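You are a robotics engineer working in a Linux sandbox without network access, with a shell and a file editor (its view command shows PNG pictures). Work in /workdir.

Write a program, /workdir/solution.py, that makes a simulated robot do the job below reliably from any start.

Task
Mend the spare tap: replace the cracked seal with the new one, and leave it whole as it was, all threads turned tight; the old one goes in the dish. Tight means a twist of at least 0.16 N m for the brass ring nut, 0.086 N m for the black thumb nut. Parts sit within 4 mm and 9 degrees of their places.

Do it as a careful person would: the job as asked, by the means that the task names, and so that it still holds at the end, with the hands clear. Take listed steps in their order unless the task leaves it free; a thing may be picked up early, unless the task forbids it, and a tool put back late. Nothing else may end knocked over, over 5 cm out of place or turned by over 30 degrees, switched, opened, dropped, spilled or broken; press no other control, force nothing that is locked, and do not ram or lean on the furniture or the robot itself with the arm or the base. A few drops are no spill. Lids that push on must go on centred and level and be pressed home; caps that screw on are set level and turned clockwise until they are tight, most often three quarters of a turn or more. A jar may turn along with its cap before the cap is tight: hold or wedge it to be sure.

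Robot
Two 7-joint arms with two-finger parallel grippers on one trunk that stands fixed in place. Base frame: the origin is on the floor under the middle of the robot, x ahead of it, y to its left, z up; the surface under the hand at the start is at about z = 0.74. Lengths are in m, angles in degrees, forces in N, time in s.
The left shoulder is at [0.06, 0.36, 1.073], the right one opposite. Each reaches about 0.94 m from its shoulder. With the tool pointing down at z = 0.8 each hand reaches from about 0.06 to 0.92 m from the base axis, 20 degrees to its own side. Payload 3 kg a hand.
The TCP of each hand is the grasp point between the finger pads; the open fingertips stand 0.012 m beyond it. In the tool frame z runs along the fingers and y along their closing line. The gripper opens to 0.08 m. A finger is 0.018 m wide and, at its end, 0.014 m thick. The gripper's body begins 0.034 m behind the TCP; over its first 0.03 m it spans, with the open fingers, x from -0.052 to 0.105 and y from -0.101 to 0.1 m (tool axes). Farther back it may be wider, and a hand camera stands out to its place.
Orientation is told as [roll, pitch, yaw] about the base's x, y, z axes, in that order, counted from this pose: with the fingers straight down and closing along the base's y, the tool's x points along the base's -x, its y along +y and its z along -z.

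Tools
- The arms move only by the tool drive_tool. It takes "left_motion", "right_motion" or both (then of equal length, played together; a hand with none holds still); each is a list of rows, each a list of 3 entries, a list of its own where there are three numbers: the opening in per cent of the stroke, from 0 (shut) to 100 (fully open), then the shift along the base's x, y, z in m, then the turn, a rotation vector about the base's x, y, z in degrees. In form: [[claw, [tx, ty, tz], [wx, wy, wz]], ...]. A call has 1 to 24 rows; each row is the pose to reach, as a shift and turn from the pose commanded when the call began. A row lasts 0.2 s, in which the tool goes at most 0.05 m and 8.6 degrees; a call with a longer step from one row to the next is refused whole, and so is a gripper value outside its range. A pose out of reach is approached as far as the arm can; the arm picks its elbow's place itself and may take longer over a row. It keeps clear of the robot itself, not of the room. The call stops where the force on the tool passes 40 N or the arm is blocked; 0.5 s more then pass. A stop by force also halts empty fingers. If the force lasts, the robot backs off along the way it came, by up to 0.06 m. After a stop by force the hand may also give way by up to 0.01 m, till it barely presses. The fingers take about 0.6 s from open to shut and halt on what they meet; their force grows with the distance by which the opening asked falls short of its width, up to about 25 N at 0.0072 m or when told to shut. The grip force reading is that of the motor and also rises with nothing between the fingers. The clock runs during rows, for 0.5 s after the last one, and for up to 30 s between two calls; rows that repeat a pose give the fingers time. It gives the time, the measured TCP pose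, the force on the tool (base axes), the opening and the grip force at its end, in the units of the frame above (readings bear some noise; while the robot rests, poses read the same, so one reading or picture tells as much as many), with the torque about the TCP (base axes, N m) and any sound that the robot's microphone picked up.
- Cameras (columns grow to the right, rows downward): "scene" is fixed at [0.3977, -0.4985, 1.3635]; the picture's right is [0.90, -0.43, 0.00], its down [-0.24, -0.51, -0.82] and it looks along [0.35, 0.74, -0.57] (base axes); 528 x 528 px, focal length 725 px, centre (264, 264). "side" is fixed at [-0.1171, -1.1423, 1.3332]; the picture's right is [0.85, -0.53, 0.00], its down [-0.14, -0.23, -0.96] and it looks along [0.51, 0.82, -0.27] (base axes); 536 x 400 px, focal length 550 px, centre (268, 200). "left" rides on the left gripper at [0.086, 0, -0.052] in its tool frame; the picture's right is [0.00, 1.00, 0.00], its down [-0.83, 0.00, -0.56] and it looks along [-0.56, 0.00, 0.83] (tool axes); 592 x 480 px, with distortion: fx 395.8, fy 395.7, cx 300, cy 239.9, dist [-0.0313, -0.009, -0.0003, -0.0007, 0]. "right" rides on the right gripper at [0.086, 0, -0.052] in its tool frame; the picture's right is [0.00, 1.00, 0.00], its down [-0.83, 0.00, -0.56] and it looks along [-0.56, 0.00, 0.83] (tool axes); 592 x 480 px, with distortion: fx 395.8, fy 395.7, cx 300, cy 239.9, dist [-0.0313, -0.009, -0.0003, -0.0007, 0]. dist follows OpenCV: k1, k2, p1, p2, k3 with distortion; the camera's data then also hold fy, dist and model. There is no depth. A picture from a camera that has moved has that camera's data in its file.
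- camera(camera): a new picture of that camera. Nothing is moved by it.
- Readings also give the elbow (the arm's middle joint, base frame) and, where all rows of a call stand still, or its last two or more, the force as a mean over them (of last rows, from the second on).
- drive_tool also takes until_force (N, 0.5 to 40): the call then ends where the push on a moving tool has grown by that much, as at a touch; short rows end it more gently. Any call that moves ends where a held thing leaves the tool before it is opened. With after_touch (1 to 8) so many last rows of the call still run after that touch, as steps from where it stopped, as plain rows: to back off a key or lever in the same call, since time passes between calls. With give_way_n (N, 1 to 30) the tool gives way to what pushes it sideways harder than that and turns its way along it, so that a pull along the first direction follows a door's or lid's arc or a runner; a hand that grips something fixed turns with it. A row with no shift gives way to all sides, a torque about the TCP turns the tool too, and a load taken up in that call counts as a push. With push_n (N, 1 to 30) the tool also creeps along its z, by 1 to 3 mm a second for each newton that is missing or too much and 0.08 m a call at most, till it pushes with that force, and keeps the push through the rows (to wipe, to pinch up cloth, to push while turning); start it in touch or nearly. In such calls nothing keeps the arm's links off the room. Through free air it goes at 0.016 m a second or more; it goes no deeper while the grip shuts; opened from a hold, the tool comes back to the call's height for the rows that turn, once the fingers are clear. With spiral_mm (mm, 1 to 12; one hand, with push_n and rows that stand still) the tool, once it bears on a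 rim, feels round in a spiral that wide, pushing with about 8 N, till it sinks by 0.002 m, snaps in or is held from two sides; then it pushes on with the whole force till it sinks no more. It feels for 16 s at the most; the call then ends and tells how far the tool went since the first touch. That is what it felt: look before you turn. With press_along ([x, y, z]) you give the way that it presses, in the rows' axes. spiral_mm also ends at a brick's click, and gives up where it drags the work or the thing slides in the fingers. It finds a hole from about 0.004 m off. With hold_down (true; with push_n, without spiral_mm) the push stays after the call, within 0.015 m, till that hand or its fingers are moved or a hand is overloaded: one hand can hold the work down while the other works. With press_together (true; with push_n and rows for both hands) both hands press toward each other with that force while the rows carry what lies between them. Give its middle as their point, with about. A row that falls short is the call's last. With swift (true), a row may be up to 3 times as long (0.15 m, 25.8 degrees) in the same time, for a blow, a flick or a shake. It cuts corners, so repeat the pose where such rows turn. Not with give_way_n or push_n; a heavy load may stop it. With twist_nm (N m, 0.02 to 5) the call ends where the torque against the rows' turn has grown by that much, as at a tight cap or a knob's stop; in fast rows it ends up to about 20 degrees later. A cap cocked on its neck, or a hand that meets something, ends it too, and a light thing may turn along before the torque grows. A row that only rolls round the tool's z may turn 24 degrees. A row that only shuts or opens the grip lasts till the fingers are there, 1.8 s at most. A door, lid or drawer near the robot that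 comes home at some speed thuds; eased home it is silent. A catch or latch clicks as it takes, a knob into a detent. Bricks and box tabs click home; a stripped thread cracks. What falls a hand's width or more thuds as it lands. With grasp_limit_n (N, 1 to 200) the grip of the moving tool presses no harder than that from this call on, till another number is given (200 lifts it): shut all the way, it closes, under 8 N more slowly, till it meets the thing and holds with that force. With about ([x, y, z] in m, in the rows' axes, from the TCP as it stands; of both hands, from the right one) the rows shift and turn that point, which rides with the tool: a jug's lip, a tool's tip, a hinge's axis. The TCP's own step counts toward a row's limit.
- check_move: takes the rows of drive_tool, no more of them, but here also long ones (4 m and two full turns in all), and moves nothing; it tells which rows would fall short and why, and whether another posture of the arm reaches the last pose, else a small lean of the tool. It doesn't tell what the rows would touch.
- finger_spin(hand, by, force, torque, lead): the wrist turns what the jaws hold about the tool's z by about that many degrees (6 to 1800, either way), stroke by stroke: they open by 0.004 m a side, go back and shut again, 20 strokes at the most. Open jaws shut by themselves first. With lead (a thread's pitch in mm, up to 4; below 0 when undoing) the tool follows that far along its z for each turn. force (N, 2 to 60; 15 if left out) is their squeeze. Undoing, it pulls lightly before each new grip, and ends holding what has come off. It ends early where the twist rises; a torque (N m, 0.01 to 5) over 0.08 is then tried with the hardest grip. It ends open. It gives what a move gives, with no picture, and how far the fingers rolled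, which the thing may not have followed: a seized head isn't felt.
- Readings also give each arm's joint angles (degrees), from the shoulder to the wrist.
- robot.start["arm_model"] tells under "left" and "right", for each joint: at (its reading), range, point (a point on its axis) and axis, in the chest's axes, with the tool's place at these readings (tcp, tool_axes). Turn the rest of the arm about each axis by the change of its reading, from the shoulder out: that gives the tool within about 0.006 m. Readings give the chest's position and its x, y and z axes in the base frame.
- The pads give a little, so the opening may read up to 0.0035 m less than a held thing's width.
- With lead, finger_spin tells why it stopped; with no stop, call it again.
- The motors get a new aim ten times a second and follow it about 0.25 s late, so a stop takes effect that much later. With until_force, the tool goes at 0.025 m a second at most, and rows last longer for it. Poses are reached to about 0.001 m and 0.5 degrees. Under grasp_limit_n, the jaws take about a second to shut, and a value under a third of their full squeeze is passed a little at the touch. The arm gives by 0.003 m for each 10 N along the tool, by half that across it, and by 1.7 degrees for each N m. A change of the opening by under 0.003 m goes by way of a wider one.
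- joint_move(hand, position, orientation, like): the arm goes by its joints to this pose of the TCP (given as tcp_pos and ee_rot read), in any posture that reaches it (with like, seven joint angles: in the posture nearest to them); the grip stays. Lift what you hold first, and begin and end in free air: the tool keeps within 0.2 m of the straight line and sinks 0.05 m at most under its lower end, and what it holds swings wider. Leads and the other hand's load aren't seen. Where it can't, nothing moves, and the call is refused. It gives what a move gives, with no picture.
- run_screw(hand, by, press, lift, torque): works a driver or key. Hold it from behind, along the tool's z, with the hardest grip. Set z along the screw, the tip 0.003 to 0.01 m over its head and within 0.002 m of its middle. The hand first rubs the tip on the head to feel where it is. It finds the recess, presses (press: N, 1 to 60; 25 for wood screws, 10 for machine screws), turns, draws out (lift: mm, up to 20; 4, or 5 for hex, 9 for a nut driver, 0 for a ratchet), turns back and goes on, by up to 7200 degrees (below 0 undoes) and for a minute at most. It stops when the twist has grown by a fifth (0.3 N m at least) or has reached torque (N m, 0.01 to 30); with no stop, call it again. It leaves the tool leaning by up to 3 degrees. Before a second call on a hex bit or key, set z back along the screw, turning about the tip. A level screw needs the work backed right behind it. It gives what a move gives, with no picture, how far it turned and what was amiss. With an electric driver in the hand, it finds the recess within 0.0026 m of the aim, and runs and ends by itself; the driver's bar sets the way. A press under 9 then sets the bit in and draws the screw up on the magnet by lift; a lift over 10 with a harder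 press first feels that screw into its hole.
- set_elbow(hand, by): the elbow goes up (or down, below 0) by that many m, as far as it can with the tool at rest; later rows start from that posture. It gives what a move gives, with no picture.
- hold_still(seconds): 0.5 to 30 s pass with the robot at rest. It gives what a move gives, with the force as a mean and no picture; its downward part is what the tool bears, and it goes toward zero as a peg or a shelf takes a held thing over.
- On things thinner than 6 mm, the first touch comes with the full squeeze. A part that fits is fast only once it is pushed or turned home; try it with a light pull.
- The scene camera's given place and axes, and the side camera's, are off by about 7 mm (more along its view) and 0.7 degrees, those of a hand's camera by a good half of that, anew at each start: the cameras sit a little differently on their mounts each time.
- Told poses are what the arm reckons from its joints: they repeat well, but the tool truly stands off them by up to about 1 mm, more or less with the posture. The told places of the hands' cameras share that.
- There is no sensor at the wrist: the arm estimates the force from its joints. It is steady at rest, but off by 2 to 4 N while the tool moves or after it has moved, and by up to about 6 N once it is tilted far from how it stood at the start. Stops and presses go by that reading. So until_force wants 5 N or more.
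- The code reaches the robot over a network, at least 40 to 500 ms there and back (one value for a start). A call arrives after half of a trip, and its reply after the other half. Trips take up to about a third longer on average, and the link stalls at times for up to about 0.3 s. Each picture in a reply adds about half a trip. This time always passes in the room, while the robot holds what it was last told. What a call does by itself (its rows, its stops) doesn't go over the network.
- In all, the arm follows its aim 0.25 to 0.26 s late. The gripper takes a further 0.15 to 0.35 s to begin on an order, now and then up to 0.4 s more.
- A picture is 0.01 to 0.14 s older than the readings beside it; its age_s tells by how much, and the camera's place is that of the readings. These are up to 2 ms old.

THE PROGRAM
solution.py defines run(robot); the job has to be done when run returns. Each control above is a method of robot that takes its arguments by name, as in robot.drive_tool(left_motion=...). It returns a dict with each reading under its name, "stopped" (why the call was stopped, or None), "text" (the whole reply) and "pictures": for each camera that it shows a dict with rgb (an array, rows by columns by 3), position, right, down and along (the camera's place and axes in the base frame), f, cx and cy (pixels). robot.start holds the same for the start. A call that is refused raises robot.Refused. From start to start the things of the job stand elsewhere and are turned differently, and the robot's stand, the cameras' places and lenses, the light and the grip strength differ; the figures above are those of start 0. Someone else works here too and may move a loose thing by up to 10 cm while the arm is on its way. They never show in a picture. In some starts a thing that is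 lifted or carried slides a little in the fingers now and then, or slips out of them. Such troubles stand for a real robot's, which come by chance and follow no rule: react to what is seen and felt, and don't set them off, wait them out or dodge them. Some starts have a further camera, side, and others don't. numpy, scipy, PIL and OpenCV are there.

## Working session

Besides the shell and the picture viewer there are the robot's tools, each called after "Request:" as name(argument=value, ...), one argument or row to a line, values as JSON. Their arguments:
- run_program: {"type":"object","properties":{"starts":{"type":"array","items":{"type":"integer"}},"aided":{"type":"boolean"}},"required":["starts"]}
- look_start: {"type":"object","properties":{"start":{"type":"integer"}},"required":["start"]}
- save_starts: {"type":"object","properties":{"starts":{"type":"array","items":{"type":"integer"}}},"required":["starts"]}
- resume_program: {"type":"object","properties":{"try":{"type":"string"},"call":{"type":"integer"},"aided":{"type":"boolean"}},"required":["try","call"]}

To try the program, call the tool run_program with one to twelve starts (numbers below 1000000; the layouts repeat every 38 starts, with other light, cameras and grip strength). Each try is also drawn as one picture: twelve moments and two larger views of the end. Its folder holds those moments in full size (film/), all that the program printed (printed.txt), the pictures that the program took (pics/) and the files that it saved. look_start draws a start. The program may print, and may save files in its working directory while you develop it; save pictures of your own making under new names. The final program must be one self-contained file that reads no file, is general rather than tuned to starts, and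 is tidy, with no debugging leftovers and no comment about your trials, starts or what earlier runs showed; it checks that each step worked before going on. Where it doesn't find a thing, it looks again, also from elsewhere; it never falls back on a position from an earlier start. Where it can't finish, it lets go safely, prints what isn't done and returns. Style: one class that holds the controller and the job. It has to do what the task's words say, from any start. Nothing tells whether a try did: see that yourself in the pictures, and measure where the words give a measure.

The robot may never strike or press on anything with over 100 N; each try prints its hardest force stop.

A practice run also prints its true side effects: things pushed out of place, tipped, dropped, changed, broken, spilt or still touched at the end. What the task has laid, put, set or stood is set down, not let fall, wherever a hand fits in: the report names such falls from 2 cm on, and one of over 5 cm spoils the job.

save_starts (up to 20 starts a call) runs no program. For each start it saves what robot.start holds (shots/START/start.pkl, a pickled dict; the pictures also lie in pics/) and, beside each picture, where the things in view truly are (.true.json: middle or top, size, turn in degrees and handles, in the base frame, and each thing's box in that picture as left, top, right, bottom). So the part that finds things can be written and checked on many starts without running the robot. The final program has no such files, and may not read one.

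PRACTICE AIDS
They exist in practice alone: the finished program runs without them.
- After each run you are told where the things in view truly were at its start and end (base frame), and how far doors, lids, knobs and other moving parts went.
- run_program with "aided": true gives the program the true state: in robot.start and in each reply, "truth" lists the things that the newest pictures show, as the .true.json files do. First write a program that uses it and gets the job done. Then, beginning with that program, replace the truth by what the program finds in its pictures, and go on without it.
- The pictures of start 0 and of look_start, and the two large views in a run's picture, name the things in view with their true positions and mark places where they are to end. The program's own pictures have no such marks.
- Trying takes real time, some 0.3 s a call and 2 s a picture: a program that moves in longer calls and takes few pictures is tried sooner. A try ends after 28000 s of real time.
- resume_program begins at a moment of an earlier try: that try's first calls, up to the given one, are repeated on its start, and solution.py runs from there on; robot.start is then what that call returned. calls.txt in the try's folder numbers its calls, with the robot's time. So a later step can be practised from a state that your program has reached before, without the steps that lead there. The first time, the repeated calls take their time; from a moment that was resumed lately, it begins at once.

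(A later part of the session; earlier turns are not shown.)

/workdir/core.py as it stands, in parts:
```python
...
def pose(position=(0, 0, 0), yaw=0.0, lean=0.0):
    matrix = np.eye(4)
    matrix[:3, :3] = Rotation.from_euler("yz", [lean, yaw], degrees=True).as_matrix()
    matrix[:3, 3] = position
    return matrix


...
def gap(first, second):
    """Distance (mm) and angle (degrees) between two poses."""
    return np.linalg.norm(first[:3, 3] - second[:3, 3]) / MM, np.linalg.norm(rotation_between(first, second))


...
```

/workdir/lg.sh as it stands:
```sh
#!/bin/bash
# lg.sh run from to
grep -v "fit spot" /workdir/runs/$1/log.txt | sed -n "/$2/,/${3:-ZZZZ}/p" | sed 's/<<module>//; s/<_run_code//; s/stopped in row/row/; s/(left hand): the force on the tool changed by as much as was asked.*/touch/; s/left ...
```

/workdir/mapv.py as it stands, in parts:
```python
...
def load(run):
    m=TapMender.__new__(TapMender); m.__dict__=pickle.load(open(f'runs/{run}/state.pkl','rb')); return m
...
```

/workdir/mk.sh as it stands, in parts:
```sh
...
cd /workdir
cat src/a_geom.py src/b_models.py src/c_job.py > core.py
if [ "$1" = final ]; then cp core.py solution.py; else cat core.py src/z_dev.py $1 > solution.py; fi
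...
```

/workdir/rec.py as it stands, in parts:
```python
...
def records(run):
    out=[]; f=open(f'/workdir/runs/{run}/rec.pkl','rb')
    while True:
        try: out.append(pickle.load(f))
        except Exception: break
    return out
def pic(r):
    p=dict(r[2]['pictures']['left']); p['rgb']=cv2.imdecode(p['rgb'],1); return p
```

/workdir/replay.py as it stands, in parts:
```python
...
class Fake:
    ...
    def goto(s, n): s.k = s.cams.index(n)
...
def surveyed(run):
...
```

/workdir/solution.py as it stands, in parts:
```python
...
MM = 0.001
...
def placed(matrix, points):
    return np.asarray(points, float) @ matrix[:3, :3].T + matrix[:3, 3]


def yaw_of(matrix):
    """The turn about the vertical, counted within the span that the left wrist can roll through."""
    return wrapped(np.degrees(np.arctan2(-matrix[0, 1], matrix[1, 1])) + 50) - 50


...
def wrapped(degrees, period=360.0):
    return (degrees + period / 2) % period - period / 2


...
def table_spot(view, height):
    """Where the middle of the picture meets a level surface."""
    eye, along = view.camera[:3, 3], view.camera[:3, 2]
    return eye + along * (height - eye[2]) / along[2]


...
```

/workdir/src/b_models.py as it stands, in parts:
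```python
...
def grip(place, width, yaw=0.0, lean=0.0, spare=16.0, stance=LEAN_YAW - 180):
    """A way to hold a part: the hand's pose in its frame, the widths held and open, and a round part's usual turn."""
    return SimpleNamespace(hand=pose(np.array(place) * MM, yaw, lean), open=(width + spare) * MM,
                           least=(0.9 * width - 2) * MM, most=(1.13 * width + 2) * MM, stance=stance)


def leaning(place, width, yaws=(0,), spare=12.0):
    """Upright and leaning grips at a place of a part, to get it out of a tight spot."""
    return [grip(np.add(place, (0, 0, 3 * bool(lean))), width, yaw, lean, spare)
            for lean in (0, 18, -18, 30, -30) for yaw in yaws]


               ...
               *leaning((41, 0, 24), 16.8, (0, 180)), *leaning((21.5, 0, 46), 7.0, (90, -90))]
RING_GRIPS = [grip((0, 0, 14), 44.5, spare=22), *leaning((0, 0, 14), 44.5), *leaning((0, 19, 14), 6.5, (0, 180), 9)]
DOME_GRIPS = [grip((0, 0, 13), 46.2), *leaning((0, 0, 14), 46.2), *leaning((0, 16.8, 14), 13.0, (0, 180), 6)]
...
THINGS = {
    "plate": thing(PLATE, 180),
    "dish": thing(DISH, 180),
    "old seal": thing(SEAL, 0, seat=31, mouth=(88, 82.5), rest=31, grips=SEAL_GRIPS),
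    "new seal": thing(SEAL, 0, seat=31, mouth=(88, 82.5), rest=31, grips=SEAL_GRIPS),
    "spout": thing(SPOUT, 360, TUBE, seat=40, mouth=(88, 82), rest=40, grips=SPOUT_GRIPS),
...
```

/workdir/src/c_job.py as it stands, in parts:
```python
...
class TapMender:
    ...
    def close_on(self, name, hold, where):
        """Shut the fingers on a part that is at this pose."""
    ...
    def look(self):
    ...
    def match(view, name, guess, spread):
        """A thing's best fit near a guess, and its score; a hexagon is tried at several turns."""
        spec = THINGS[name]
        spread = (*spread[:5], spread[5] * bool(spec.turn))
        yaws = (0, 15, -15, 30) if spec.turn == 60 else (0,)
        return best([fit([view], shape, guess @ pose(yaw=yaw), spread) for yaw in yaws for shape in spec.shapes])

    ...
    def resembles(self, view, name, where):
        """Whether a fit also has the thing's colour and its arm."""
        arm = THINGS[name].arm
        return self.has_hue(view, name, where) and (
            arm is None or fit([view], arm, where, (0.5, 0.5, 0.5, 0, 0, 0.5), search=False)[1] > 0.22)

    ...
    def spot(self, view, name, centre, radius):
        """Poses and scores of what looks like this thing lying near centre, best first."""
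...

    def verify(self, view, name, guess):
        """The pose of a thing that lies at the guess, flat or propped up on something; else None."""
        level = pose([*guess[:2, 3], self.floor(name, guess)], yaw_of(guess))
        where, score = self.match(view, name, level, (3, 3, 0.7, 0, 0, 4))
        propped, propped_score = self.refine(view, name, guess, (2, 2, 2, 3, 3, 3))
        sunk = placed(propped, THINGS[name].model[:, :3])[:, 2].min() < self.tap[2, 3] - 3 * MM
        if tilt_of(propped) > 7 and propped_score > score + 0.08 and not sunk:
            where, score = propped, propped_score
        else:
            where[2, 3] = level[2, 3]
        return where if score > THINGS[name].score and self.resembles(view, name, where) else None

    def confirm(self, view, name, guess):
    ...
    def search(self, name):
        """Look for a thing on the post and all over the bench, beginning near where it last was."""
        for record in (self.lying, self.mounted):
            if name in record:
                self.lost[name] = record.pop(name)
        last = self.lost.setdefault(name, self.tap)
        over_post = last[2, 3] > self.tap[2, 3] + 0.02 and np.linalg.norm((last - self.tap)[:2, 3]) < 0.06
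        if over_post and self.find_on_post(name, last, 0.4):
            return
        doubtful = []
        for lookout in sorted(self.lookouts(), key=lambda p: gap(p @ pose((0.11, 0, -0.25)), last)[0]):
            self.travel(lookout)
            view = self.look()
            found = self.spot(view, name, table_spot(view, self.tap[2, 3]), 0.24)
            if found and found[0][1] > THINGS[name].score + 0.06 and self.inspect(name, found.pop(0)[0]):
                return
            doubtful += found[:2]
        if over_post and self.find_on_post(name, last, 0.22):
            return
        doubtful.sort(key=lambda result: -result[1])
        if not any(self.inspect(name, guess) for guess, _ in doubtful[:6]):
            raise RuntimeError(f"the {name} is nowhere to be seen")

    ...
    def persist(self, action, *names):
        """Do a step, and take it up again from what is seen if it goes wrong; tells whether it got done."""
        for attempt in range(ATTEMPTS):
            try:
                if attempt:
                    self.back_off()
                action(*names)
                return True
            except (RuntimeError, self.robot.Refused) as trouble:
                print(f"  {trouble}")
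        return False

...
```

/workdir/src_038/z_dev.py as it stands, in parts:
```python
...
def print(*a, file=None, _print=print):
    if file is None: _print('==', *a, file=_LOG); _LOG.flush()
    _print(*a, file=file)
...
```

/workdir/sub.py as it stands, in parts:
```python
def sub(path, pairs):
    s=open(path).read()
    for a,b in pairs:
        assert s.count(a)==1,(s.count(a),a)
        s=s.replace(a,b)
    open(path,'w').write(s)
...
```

```bash
cd /workdir; cp -r src src_039; python3 drops.py 039; W=150 ./lg.sh 039_start191 "clear round" "take off the old" | grep -v " fit \(spot\|pointing\)" | awk '!/ fit match/ || c++%4==0' | head -70
```

```text
191 #82 REAL take off the rin | ring nut hand(-105,-38,133) -> (-156,129) tilt 180 foot 0
195 #81 REAL take off the rin | ring nut hand(1,-0,141) -> (1,0) tilt 0 foot 95
198 #69 REAL take off the dom | dome hand(-140,-19,24) -> (-139,-18) tilt 0 foot 0
== clear round the tap
#104 583s move n17 p[639.5 225.9 829.2] r[0 0.1 3.6] F[1 -0 -1] Tz0.05 w49.8 
#105 LOOK look<pick<gather
 fit match RING [638 244.8 740.8] y-176.7 t0 q0.58 d[-0.2 0.1 0.6]
 fit match RING [638.3 244.9 740.6] y-176.7 t1.2 q0.63 d[0.1 0.2 0.4]
 fit match RING [638.3 244.9 740.5] y-176.7 t1.2 q0.63 d[0.1 0.2 0.3]
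 fit match RING [638.3 244.9 740.5] y-176.6 t1.2 q0.63 d[-0 -0 0]
#106 586s move n3 p[639.3 226 774.2] r[0 0.1 3.6] F[1 1 -2] Tz0.09 w15.8 
#107 587s feel n6 p[638.7 225.8 754.2] r[0 0.1 3.6] F[2 1 -1] Tz-0.09 w15.8 
#108 589s shut n1 grasp=200 p[638.6 225.8 754.3] r[0 0.1 3.1] F[2 1 -1] Tz-0.02 w3.7 
 T ring nut [639 246 746] y33 t180 f0.74
#109 590s set_opening n1 p[638.7 225.8 754.3] r[0 0.1 3.1] F[2 1 -2] Tz-0.02 w15.8 
== the fingers shut at 4 mm, not on the ring nut
#110 591s set_opening<back_off n1 p[638.6 225.8 754.3] r[0 0.1 3.1] F[2 1 -2] Tz-0.05 w27.8 
#111 599s back_off n19 until=20 p[638.4 225.9 940.5] r[0 0 3.1] F[1 1 -2] Tz0.00 w27.8 
#112 603s move n15 p[705.1 335.5 990.1] r[-0.1 -0.1 -89.7] F[2 1 -1] Tz0.02 w27.8 
#113 LOOK look<search<gather
#114 608s move n13 p[618.5 250.7 909.8] r[0.1 -0.1 -10.9] F[1 0 -1] Tz-0.05 w27.8 
#115 LOOK look<inspect<search
 fit match RING [638.1 246.7 740.1] y3.3 t0 q0.64 d[0.2 -0.2 -0.1]
 fit match RING [638.4 246.7 739.6] y3.3 t1 q0.66 d[0.6 -0.2 -0.5]
 fit match RING [638.6 246.7 739.3] y3.5 t1.2 q0.66 d[0.7 -0.3 -0.8]
 fit match RING [638.6 246.6 739.2] y3.6 t1.2 q0.66 d[0 -0 -0.1]
#116 612s move n7 p[639.1 227.5 829.1] r[0.1 0.2 3] F[2 1 -1] Tz0.11 w49.8 
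#117 LOOK look<pick<gather
 fit match RING [638.2 246.5 740.6] y-177 t0 q0.58 d[0.1 -0.3 0.4]
 fit match RING [638.5 246.6 740.3] y-176.9 t1.2 q0.62 d[0.5 -0.2 0.1]
 fit match RING [638.6 246.6 740.2] y-176.9 t1.2 q0.62 d[0.5 -0.1 0]
 fit match RING [638.6 246.6 740.2] y-176.9 t1.3 q0.62 d[0 0 -0]
#118 614s move n3 p[639.1 227.3 773.7] r[0.1 0.2 3.4] F[2 -0 -2] Tz0.07 w15.8 
#119 616s feel n5 p[639.2 227.7 754.1] r[0.1 0.2 2.9] F[2 1 0] Tz-0.15 w15.8 
#120 617s shut n1 grasp=200 p[639.4 227.7 754.2] r[0.1 0.2 2.9] F[2 1 -0] Tz-0.19 w3.7 
 T ring nut [639 248 746] y33 t180 f0.74
#121 618s set_opening n1 p[639.4 227.7 754.2] r[0.1 0.1 2.9] F[2 1 0] Tz-0.19 w15.8 
== the fingers shut at 4 mm, not on the ring nut
#122 619s set_opening<back_off n1 p[639.4 227.7 754.2] r[0.1 0.1 2.9] F[2 1 0] Tz-0.17 w27.8 
#123 627s back_off n19 until=20 p[639.8 227.4 940.5] r[0.1 0.1 2.9] F[2 -0 -2] Tz-0.07 w27.8 
#124 631s move n15 p[705.2 334.8 990.6] r[-0.3 -0.1 -89.8] F[2 0 -2] Tz0.06 w27.8 
#125 LOOK look<search<gather
#126 636s move n13 p[617.8 252.5 910.4] r[-0.2 -0.2 -10.7] F[0 2 -2] Tz0.13 w27.8 
#127 LOOK look<inspect<search
 fit match RING [638.3 248.6 740.2] y3 t0 q0.66 d[0.6 -0.3 0]
 fit match RING [638.5 248.6 740] y3 t0.9 q0.67 d[0.9 -0.3 -0.1]
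 fit match RING [638.6 248.6 739.7] y3.1 t1.1 q0.67 d[1 -0.3 -0.3]
 fit match RING [638.7 248.6 739.7] y3.2 t1.1 q0.67 d[0 -0 -0.1]
#128 639s move n7 p[639 229.5 829.1] r[-0.1 -0.1 3.1] F[1 0 -1] Tz-0.04 w49.8 
#129 LOOK look<pick<gather
 fit match RING [638 248.5 740.7] y-177.2 t0 q0.57 d[-0.3 -0.1 0.5]
 fit match RING [638.4 248.7 740.4] y-177.2 t1.3 q0.62 d[0.1 0 0.2]
 fit match RING [638.4 248.7 740.4] y-177.2 t1.3 q0.62 d[0.1 0 0.2]
 fit match RING [638.4 248.7 740.4] y-177.2 t1.3 q0.62 d[0 -0 0]
#130 641s move n3 p[638.9 230.4 773.9] r[-0.1 0.1 2.6] F[1 0 -1] Tz-0.02 w15.8 
#131 643s feel n5 p[638.8 229 754] r[-0.1 0.1 2.6] F[1 0 -1] Tz0.06 w15.8 
#132 644s shut n1 grasp=200 p[638.7 229.2 754.1] r[-0.1 0.1 2.6] F[2 0 -1] Tz0.00 w3.7 
 T ring nut [639 250 746] y33 t180 f0.74
#133 646s set_opening n1 p[638.7 229.1 754.1] r[-0.1 0.1 2.6] F[2 0 -2] Tz0.07 w15.8 
== the fingers shut at 4 mm, not on the ring nut
#134 647s set_opening<back_off n1 p[638.7 229.1 754.1] r[-0.1 0.1 2.6] F[2 0 -2] Tz0.07 w27.8 
#135 655s back_off n19 until=20 p[638.8 229.1 940.2] r[-0.1 0 2.6] F[1 1 -1] Tz-0.03 w27.8 
#136 659s move n15 p[705.1 335.5 990] r[0.2 0 -89.8] F[1 0 -1] Tz0.00 w27.8 
#137 LOOK look<search<gather
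#138 663s move n13 p[618.4 254.3 910.1] r[0 -0.4 -10.5] F[3 2 0] Tz0.04 w27.8 
#139 LOOK look<inspect<search
 fit match RING [637.9 250.2 740.2] y3 t0 q0.66 d[0 -0.2 -0]
 fit match RING [638.3 250.1 739.6] y3 t1 q0.68 d[0.4 -0.2 -0.4]
 fit match RING [638.4 250.1 739.4] y3.2 t1.2 q0.68 d[0.5 -0.3 -0.6]
 fit match RING [638.4 250.1 739.4] y3.2 t1.3 q0.68 d[0 -0 -0.1]
#140 667s move n7 p[638.7 230.9 829.4] r[0.2 -0.3 3.2] F[2 -0 -0] Tz0.09 w49.8 
#141 LOOK look<pick<gather
 fit match RING [638 249.7 740.6] y-177.5 t0 q0.58 d[0.1 -0.4 0.4]
```

```bash
cd /workdir && cat runs/03[2-9]_start*/log.txt | grep -A1 "shut<close_on" | grep -v "^--" | python3 -c "
import sys,re,collections
L=sys.stdin.read().split('\n'); D=collections.defaultdict(list)
for a,b in zip(L,L[1:]):
    m=re.search(r'shut<close_on.* w(\S+)',a); t=re.match(r'\s+T ([a-z ]+) \[',b)
    if m and t: D[t[1]].append(round(float(m[1])))
for k,v in D.items(): print(k,sorted(collections.Counter(v).items()))
"; W=150 ./lg.sh 039_start198 "take off the dome" "take off the old" | grep -v " fit \(spot\|pointing\)" | grep "T dome\|==\|LOOK\|DOME" | awk '!/ fit match/ || c++%4==0' | head -90
```

```text
chrome handle [(27, 51)]
swivel spout [(16, 3), (17, 77)]
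cracked seal [(5, 1), (6, 51), (7, 1), (17, 17), (48, 50)]
new seal [(5, 1), (6, 14), (48, 64), (49, 12)]
brass ring nut [(4, 4), (44, 53), (45, 1), (47, 1)]
chrome dome [(12, 1), (45, 7), (46, 38)]
black thumb nut [(20, 55)]
== take off the dome
#61 LOOK look<take_from_post<remove
 fit match DOME [795.4 113.8 837.2] y0 t1.2 q0.40 d[0.6 -0.1 -0.6]
 T dome [795 114 902] y-90 t0 f0.896
 T dome [656 95 777] y-130 t0 f0.77
#67 LOOK look<set_down<park
 T dome [654 95 772] y-130 t0 f0.765
 T dome [656 96 746] y-131 t0 f0.74
== the dome slipped out of the fingers
#73 LOOK look<search<remove
#75 LOOK look<inspect<search
 fit match DOME [655.1 94.8 739.1] y0 t0 q0.53 d[0.2 -0 -0.7]
== take off the ring nut
#77 LOOK look<take_from_post<remove
#89 LOOK look<set_down<park
#94 LOOK look<park<remove
== take off the spout
#96 LOOK look<take_from_post<remove
#102 LOOK look<set_down<park
#107 LOOK look<park<remove
== clear round the tap
#109 LOOK look<pick<gather
 fit match DOME [655.4 94.9 739.7] y-45 t0 q0.32 d[0.3 0.1 -0.1]
 fit match DOME [655.4 94.9 739.7] y0 t0 q0.32 d[0 -0.1 -0.1]
#111 LOOK look<inspect<locate
 fit match DOME [655 95.2 739.4] y0 t0 q0.34 d[-0.1 0.4 -0.4]
 fit match DOME [651.7 95 739.8] y0 t0 q0.24 d[0.2 0.1 0]
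#113 LOOK look<search<locate
#115 LOOK look<inspect<search
 fit match DOME [655 95 739.5] y0 t0 q0.34 d[0.3 -0.1 -0.3]
 fit match DOME [655 95 739.5] y0 t0 q0.34 d[-0.1 -0.2 -0.3]
 fit match DOME [655 95 739.5] y0 t0 q0.34 d[3.2 0.2 -0.3]
#117 LOOK look<search<locate
#119 LOOK look<search<locate
#121 LOOK look<search<locate
#123 LOOK look<search<locate
#125 LOOK look<search<locate
#127 LOOK look<search<locate
#129 LOOK look<inspect<search
 fit match DOME [715.3 147.7 739.7] y0 t0 q0.10 d[-1.7 -2.2 -0.1]
 fit match DOME [655 95.1 739.6] y0 t0 q0.34 d[-0 0 -0.2]
 fit match DOME [737.2 184.1 739.6] y0 t0 q0.33 d[0.3 -0 -0.2]
 fit match DOME [828 104.1 755.5] y0 t0 q0.18 d[3 1.7 0.2]
#131 LOOK look<inspect<search
 fit match DOME [741.3 210.2 739.9] y0 t0 q0.13 d[0.7 2 0.1]
#133 LOOK look<inspect<search
 fit match DOME [654.2 94 740] y0 t0 q0.29 d[3.1 2 0.2]
 fit match DOME [655.1 95.4 739.5] y0 t0 q0.36 d[3.4 0.2 -0.3]
#135 LOOK look<inspect<search
 fit match DOME [715.6 147.5 739.8] y0 t0 q0.11 d[-1.1 -3.5 -0]
 fit match DOME [655 95 739.6] y0 t0 q0.33 d[-0 0 -0.2]
 fit match DOME [828.2 99.4 755.5] y0 t0 q0.20 d[2.6 -2.7 0.2]
 fit match DOME [737.2 184 739.7] y0 t0 q0.29 d[0.1 0.1 -0.1]
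#137 LOOK look<inspect<search
 fit match DOME [739.2 153.7 739.8] y0 t0 q0.09 d[-0.1 0.2 -0]
 fit match DOME [816.5 104.2 755] y0 t0 q0.28 d[-5 2.2 -0.3]
 fit match DOME [816.2 104.4 755.2] y0 t0 q0.27 d[-0.2 -2.3 -0.1]
#139 LOOK look<inspect<search
 fit match DOME [732.5 179.4 739.8] y0 t0 q0.30 d[-6.9 -0.6 -0]
 fit match DOME [655.1 94.9 739.6] y0 t0 q0.36 d[-0 -0 -0.2]
 fit match DOME [823.4 99.7 755.4] y0 t0 q0.17 d[2 1.7 0.1]
 fit match DOME [816.4 101.1 755.2] y0 t0 q0.24 d[0.5 5.7 -0.1]
== the dome is nowhere to be seen
#143 LOOK look<search<gather
#145 LOOK look<inspect<search
 fit match DOME [655.2 95.3 739.5] y0 t0 q0.33 d[0.3 -0 -0.3]
 fit match DOME [655.2 95.3 739.5] y0 t0 q0.33 d[3.2 0.1 -0.3]
#147 LOOK look<search<gather
#149 LOOK look<inspect<search
 fit match DOME [655 95.1 739.5] y0 t0 q0.34 d[0.1 0.5 -0.3]
 fit match DOME [651.4 93.9 739.7] y0 t0 q0.24 d[-0 -0.9 -0.1]
#151 LOOK look<search<gather
#153 LOOK look<search<gather
#155 LOOK look<search<gather
#157 LOOK look<search<gather
#159 LOOK look<search<gather
#161 LOOK look<inspect<search
 fit match DOME [715 147.4 739.7] y0 t0 q0.11 d[-2.2 -2.6 -0.1]
 fit match DOME [654.8 94.8 739.6] y0 t0 q0.36 d[0 0 -0.2]
 fit match DOME [822.7 100.1 755.3] y0 t0 q0.19 d[-2.1 -2.1 -0]
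 fit match DOME [737 184 739.6] y0 t0 q0.33 d[0.3 -0 -0.2]
#163 LOOK look<inspect<search
 fit match DOME [743.6 209.8 739.9] y0 t0 q0.10 d[3.2 1.5 0.1]
#165 LOOK look<inspect<search
 fit match DOME [739.5 150.9 739.7] y0 t0 q0.12 d[0 -2.8 -0.1]
 fit match DOME [820.5 100.9 755.3] y0 t0 q0.18 d[-1 -1.1 -0]
 fit match DOME [654.9 95.1 739.7] y0 t0 q0.38 d[3.5 2.4 -0.1]
#167 LOOK look<pick<gather
 fit match DOME [654.9 94.9 739.6] y-225 t0 q0.37 d[-0 -0.2 -0.2]
 fit match DOME [654.9 94.8 739.6] y0 t0 q0.37 d[0.1 -0.1 -0.2]
```

```bash
cd /workdir && cat rec.py | head -30; python3 - <<'E'
from rec import *
import cv2, numpy as np
R=records('039_start198')
ims=[pic(R[n])['rgb'] for n in (75,109,111,167)]
cv2.imwrite('tmp.png',np.vstack([np.hstack(ims[:2]),np.hstack(ims[2:])])[...,::-1])
E
```

```text
import pickle, cv2, numpy as np
def records(run):
    out=[]; f=open(f'/workdir/runs/{run}/rec.pkl','rb')
    while True:
        try: out.append(pickle.load(f))
        except Exception: break
    return out
def pic(r):
    p=dict(r[2]['pictures']['left']); p['rgb']=cv2.imdecode(p['rgb'],1); return p
```

View /workdir/tmp.png

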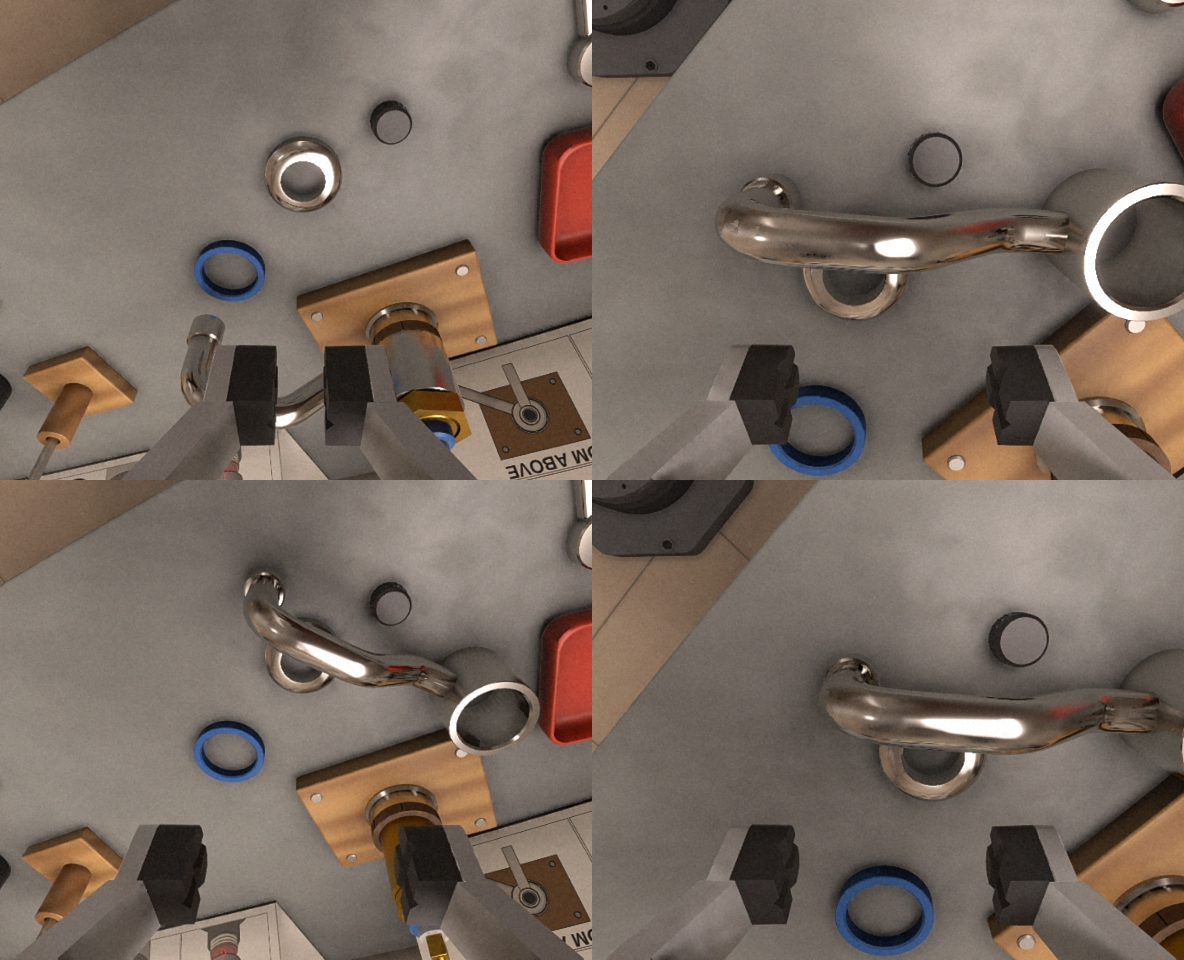

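```bash
cd /workdir && grep "T brass ring" runs/039_start191/log.txt | awk '{print $5,$6,$7,$8,$9}' | uniq | tail -22 | tr '\n' ';'; echo; python3 - <<'E'
import json,glob
f=sorted(glob.glob('shots/0/pics/*scene*.true.json'))[0]
d=json.load(open(f)); T=d['things'] if isinstance(d,dict) else d
if isinstance(d,dict): print({k:v for k,v in d.items() if k!='things'})
for t in T[:9]: print({k:v for k,v in t.items() if k not in('box',)})
E
```

```text
[795 115 847] y60.0 t2;[796 115 847] y60.0 t2;[796 115 901] y60.0 t2;[639 244 746] y34.0 t180;[639 246 746] y33.0 t180;[639 248 746] y33.0 t180;[639 250 746] y33.0 t180;[639 251 746] y33.0 t180;[637 253 746] y33.0 t180;[636 253 819] y33.0 t180;[604 244 821] y90.0 t180;[605 245 770] y90.0 t180;[605 245 746] y91.0 t180;[605 245 746] y90.0 t180;[606 245 775] y90.0 t180;[795 115 902] y90.0 t180;[795 115 887] y90.0 t180;[795 115 846] y90.0 t180;[795 115 844] y90.0 t180;[795 115 841] y90.0 t180;[795 115 840] y-90.0 t180;[795 115 832] y89.0 t180;
{'time_s': 0.0}
{'name': 'new seal', 'centre': [0.781, -0.02, 0.744], 'size': [0.05, 0.05, 0.009], 'yaw': -22.0, 'tilt': 0, 'foot_top_z': [0.74, 0.749]}
{'name': 'swivel spout', 'centre': [0.759, 0.063, 0.814], 'size': [0.176, 0.05, 0.069], 'yaw': -125.0, 'tilt': 1, 'foot_top_z': [0.778, 0.85]}
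{'name': 'chrome handle', 'centre': [0.761, 0.115, 0.858], 'size': [0.028, 0.096, 0.012], 'yaw': -90.0, 'tilt': 0, 'foot_top_z': [0.852, 0.864]}
{'name': 'brass ring nut', 'centre': [0.795, 0.115, 0.832], 'size': [0.045, 0.052, 0.012], 'yaw': -90.0, 'tilt': 0, 'foot_top_z': [0.826, 0.838]}
{'name': 'chrome dome', 'centre': [0.795, 0.115, 0.845], 'size': [0.047, 0.047, 0.012], 'yaw': -90.0, 'tilt': 0, 'foot_top_z': [0.838, 0.851]}
{'name': 'black thumb nut', 'centre': [0.795, 0.115, 0.871], 'size': [0.021, 0.021, 0.014], 'yaw': -90.0, 'tilt': 0, 'foot_top_z': [0.864, 0.878]}
{'name': 'cracked seal', 'centre': [0.795, 0.115, 0.775], 'size': [0.05, 0.05, 0.009], 'yaw': -90.0, 'tilt': 0, 'foot_top_z': [0.771, 0.78]}
{'name': 'dish inside', 'top': [0.776, 0.256, 0.744], 'size': [0.09, 0.075], 'yaw': -88.0}
{'name': 'short siphon', 'centre': [0.76, -0.17, 0.827], 'size': [0.042, 0.042, 0.146], 'yaw': -90.0, 'tilt': 0, 'foot_top_z': [0.754, 0.9]}
```

```bash
cd /workdir && python3 - <<'E'
from rec import *
import cv2, numpy as np, re
R=records('039_start191')
L=open('runs/039_start191/log.txt').read()
n1=[int(x) for x in re.findall(r'#(\d+) LOOK look<take_from_post',L)][3]
ims=[pic(R[n])['rgb'] for n in (n1,105)]
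R2=records('039_start209'); L2=open('runs/039_start209/log.txt').read()
a=L2.index('== fit the ring nut'); n2=int(re.search(r'#(\d+) LOOK look<pick',L2[a:])[1])
a=L.index('== fit the ring nut'); n3=int(re.search(r'#(\d+) LOOK look<check_seat',L[a:])[1])
ims+= [pic(R2[n2])['rgb'], pic(R[n3])['rgb']]
cv2.imwrite('tmp.png',np.vstack([np.hstack(ims[:2]),np.hstack(ims[2:])])[...,::-1])
E
```

```text
(no output)
```

View /workdir/tmp.png

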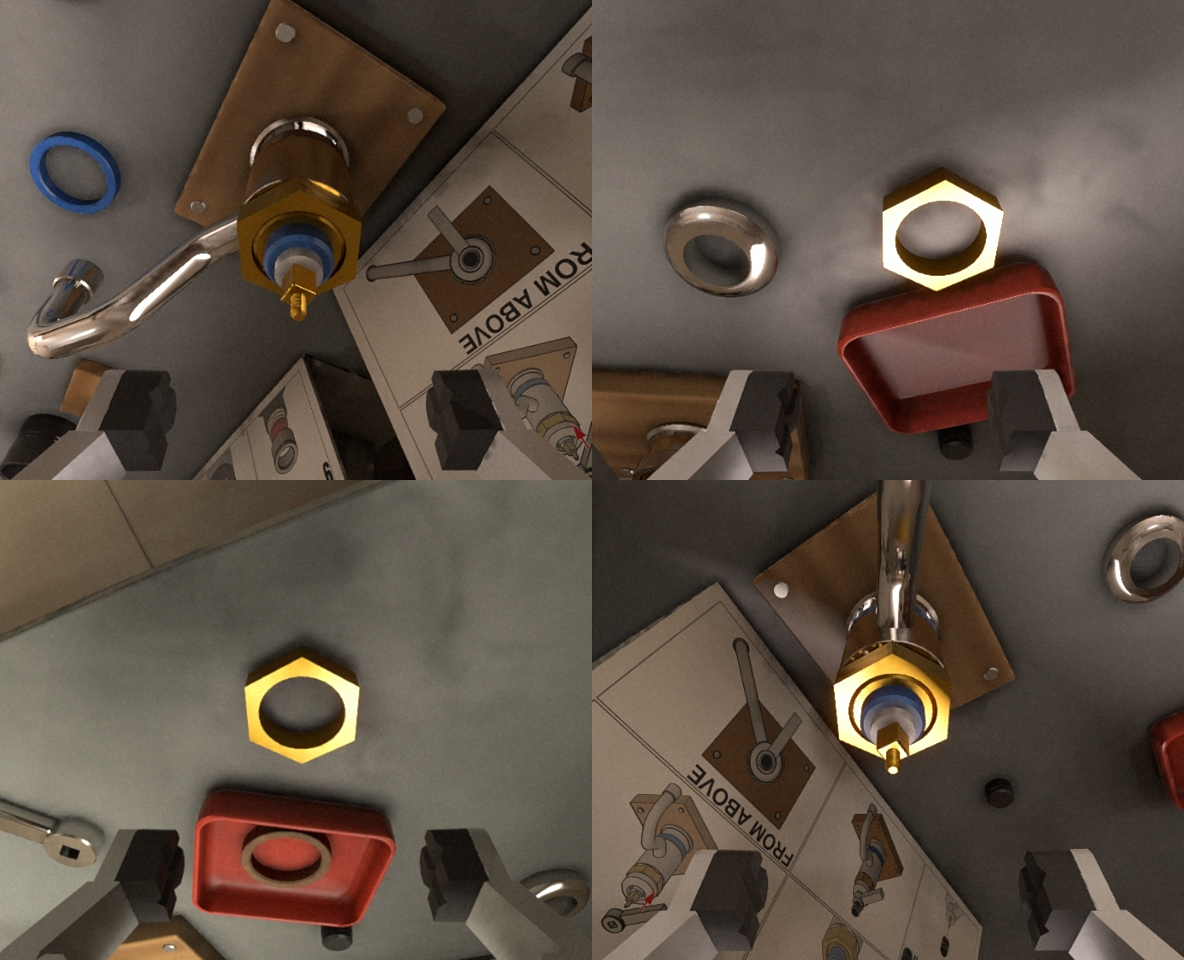

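```bash
cd /workdir && python3 - <<'E'
from sub import *
J='src/c_job.py'
sub(J,[
('''        """The pose of a thing that lies at the guess, flat or propped up on something; else None."""
''','''        """The pose of a thing that lies at the guess, flat or propped up on something; else None.

        Just where it was last seen, a thing also counts if it is partly hidden.
        """
'''),
('''        return where if score > THINGS[name].score and self.resembles(view, name, where) else None
''','''        unmoved = name in self.lying and gap(where, self.lying[name])[0] < 2
        return where if score > THINGS[name].score - 0.07 * unmoved and self.resembles(view, name, where) else None
'''),
('''        """Do a step, and take it up again from what is seen if it goes wrong; tells whether it got done."""''',
 '''        """Do a step, and take it up again from what is seen whatever goes wrong; tells whether it got done."""'''),
("            except (RuntimeError, self.robot.Refused) as trouble:\n","            except Exception as trouble:\n"),
])
sub('src/b_models.py',[("RING_GRIPS = [grip((0, 0, 14), 44.5, spare=22), *leaning((0, 0, 14), 44.5), *leaning((0, 19, 14), 6.5, (0, 180), 9)]",
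"RING_GRIPS = [grip((0, 0, 14), 44.5, spare=22), *leaning((0, 0, 14), 44.5), *leaning((0, 20.2, 14), 4.5, (0, 180), 11)]")])
E
./mk.sh; awk 'length>120{print FILENAME": "FNR": "length}' core.py
cat > t23.py <<'E'
from replay import *
from core import *
m = surveyed('039_start198'); m.tap[2,3]=0.7398
m.lying['dome']=pose((0.6551,0.0948,0.7398))
for n in (109,111,115,145,167):
    m.robot.goto(n); m.reading=m.robot.R[n][2]; w=m.verify(m.look(),'dome',m.lying['dome']); print(n, None if w is None else np.round(w[:3,3]*1e3,1))
# chance scores on bare table / other things, at a recorded place
rng=np.random.default_rng(0); m.robot.goto(75); v=m.look()
for name in ['thumb nut','dome','handle','ring nut','old seal','spout']:
    qs=[]
    for k in range(25):
        g=pose((rng.uniform(.58,.64),rng.uniform(-.05,.05),.7398),rng.uniform(0,360)); w,q=m.match(v,name,g,(3,3,.7,0,0,4))
        if gap(w,g)[0]<2: qs.append(q)
    print(name,THINGS[name].score,len(qs),np.round(sorted(qs)[-3:],2))
E
python3 t23.py
```

```text
core.py: 779: 123
core.py: 891: 125
core.py: 913: 121
core.py: 932: 123
core.py: 1404: 123Traceback (most recent call last):
  File "/workdir/t23.py", line 6, in <module>
    m.robot.goto(n); m.reading=m.robot.R[n][2]; w=m.verify(m.look(),'dome',m.lying['dome']); print(n, None if w is None else np.round(w[:3,3]*1e3,1))
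                                                           ~~~~~~^^
  File "/workdir/core.py", line 638, in look
    for finger in fingers(self.width()):
                          ~~~~~~~~~~^^
  File "/workdir/core.py", line 529, in width
    return self.reading["left_grip_width"]
           ~~~~~~~~~~~~^^^^^^^^^^^^^^^^^^^
KeyError: 'left_grip_width'
```

```bash
cd /workdir && sed -i 's/m.reading=m.robot.R\[n\]\[2\]/m.reading=m.robot.R[n-1][2]/' t23.py && python3 t23.py; for n in 779 891 913 932 1404; do sed -n ${n}p core.py; done
```

```text
109 [655.5  94.8 739.8]
111 [655.1  95.1 739.8]
115 [655.1  94.9 739.8]
145 [655.3  95.2 739.8]
167 [655.   94.7 739.8]
thumb nut 0.42 16 [0.07 0.07 0.08]
dome 0.37 18 [0.06 0.07 0.07]
handle 0.3 17 [0.07 0.08 0.09]
ring nut 0.33 15 [0.07 0.07 0.07]
old seal 0.33 19 [0.06 0.06 0.06]
spout 0.33 15 [0.06 0.07 0.08]
        lookout = next(filter(self.reachable, [above @ pose((-back, 0, 0)) for back in np.arange(0.02, 0.12, 0.02)]), None)
            found = [result for view in wide[:3] for result in self.spot(view, name, table_spot(view, self.tap[2, 3]), 0.24)]
        lines = placed(self.tap, np.stack(np.meshgrid(np.arange(-0.3, 0.3, 0.01), -depths, [0]), -1)[:, :, 0, [1, 0, 2]])
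            bare |= np.array([[cv2.pointPolygonTest(outline, tuple(p[:2]), True) > -0.012 for p in row] for row in ground])
            elif np.linalg.norm(seen[:2, 3] - dish[:2, 3]) < 6 * MM and abs(wrapped(yaw_of(seen) - yaw_of(dish), 180)) < 6:
```

```bash
cd /workdir && python3 - <<'E'
from sub import *
J='src/c_job.py'
sub(J,[
('''        lookout = next(filter(self.reachable, [above @ pose((-back, 0, 0)) for back in np.arange(0.02, 0.12, 0.02)]), None)
''','''        lookouts = [above @ pose((-back, 0, 0)) for back in np.arange(0.02, 0.12, 0.02)]
        lookout = next(filter(self.reachable, lookouts), None)
'''),
('''            found = [result for view in wide[:3] for result in self.spot(view, name, table_spot(view, self.tap[2, 3]), 0.24)]
''','''            found = [result for view in wide[:3] for result in self.spot_anywhere(view, name)]
'''),
('''            view = self.look()
            found = self.spot(view, name, table_spot(view, self.tap[2, 3]), 0.24)
''','''            found = self.spot_anywhere(self.look(), name)
'''),
('''    def verify(self, view, name, guess):''','''    def spot_anywhere(self, view, name):
        return self.spot(view, name, table_spot(view, self.tap[2, 3]), 0.24)

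    def verify(self, view, name, guess):'''),
('''        lines = placed(self.tap, np.stack(np.meshgrid(np.arange(-0.3, 0.3, 0.01), -depths, [0]), -1)[:, :, 0, [1, 0, 2]])
''','''        lines = placed(self.tap, [[(-depth, y, 0) for y in np.arange(-0.3, 0.3, 0.01)] for depth in depths])
'''),
('''            bare |= np.array([[cv2.pointPolygonTest(outline, tuple(p[:2]), True) > -0.012 for p in row] for row in ground])
''','''            inside = np.array([[cv2.pointPolygonTest(outline, tuple(p[:2]), True) for p in row] for row in ground])
            bare |= inside > -0.012
'''),
('''            elif np.linalg.norm(seen[:2, 3] - dish[:2, 3]) < 6 * MM and abs(wrapped(yaw_of(seen) - yaw_of(dish), 180)) < 6:
''','''            elif gap(seen, dish)[0] < 6 and abs(wrapped(yaw_of(seen) - yaw_of(dish), 180)) < 6:
'''),
])
E
cat > t24.py <<'E'
from replay import *
m = surveyed('039_start209'); print(m.err, m.brink, len(m.bench), len(m.clutter), {k: np.round(v[:3,3]*1e3,1) for k,v in m.lying.items()})
E
python3 t24.py; ./mk.sh final; python3 t24.py; awk 'length>120{print FILENAME": "FNR": "length}' solution.py; wc -l solution.py; grep -n "open(\|pickle\|truth" solution.py; cp solution.py final_040.py; cp -r src src_040
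```

```text
None 0.5470346893654786 1312 2606 {'dish': array([702.4, 275.3, 740.1]), 'new seal': array([671.2,  68.2, 739.6])}
None 0.5470346893654786 1312 2606 {'dish': array([702.4, 275.3, 740.1]), 'new seal': array([671.2,  68.2, 739.6])}
1478 solution.py
```

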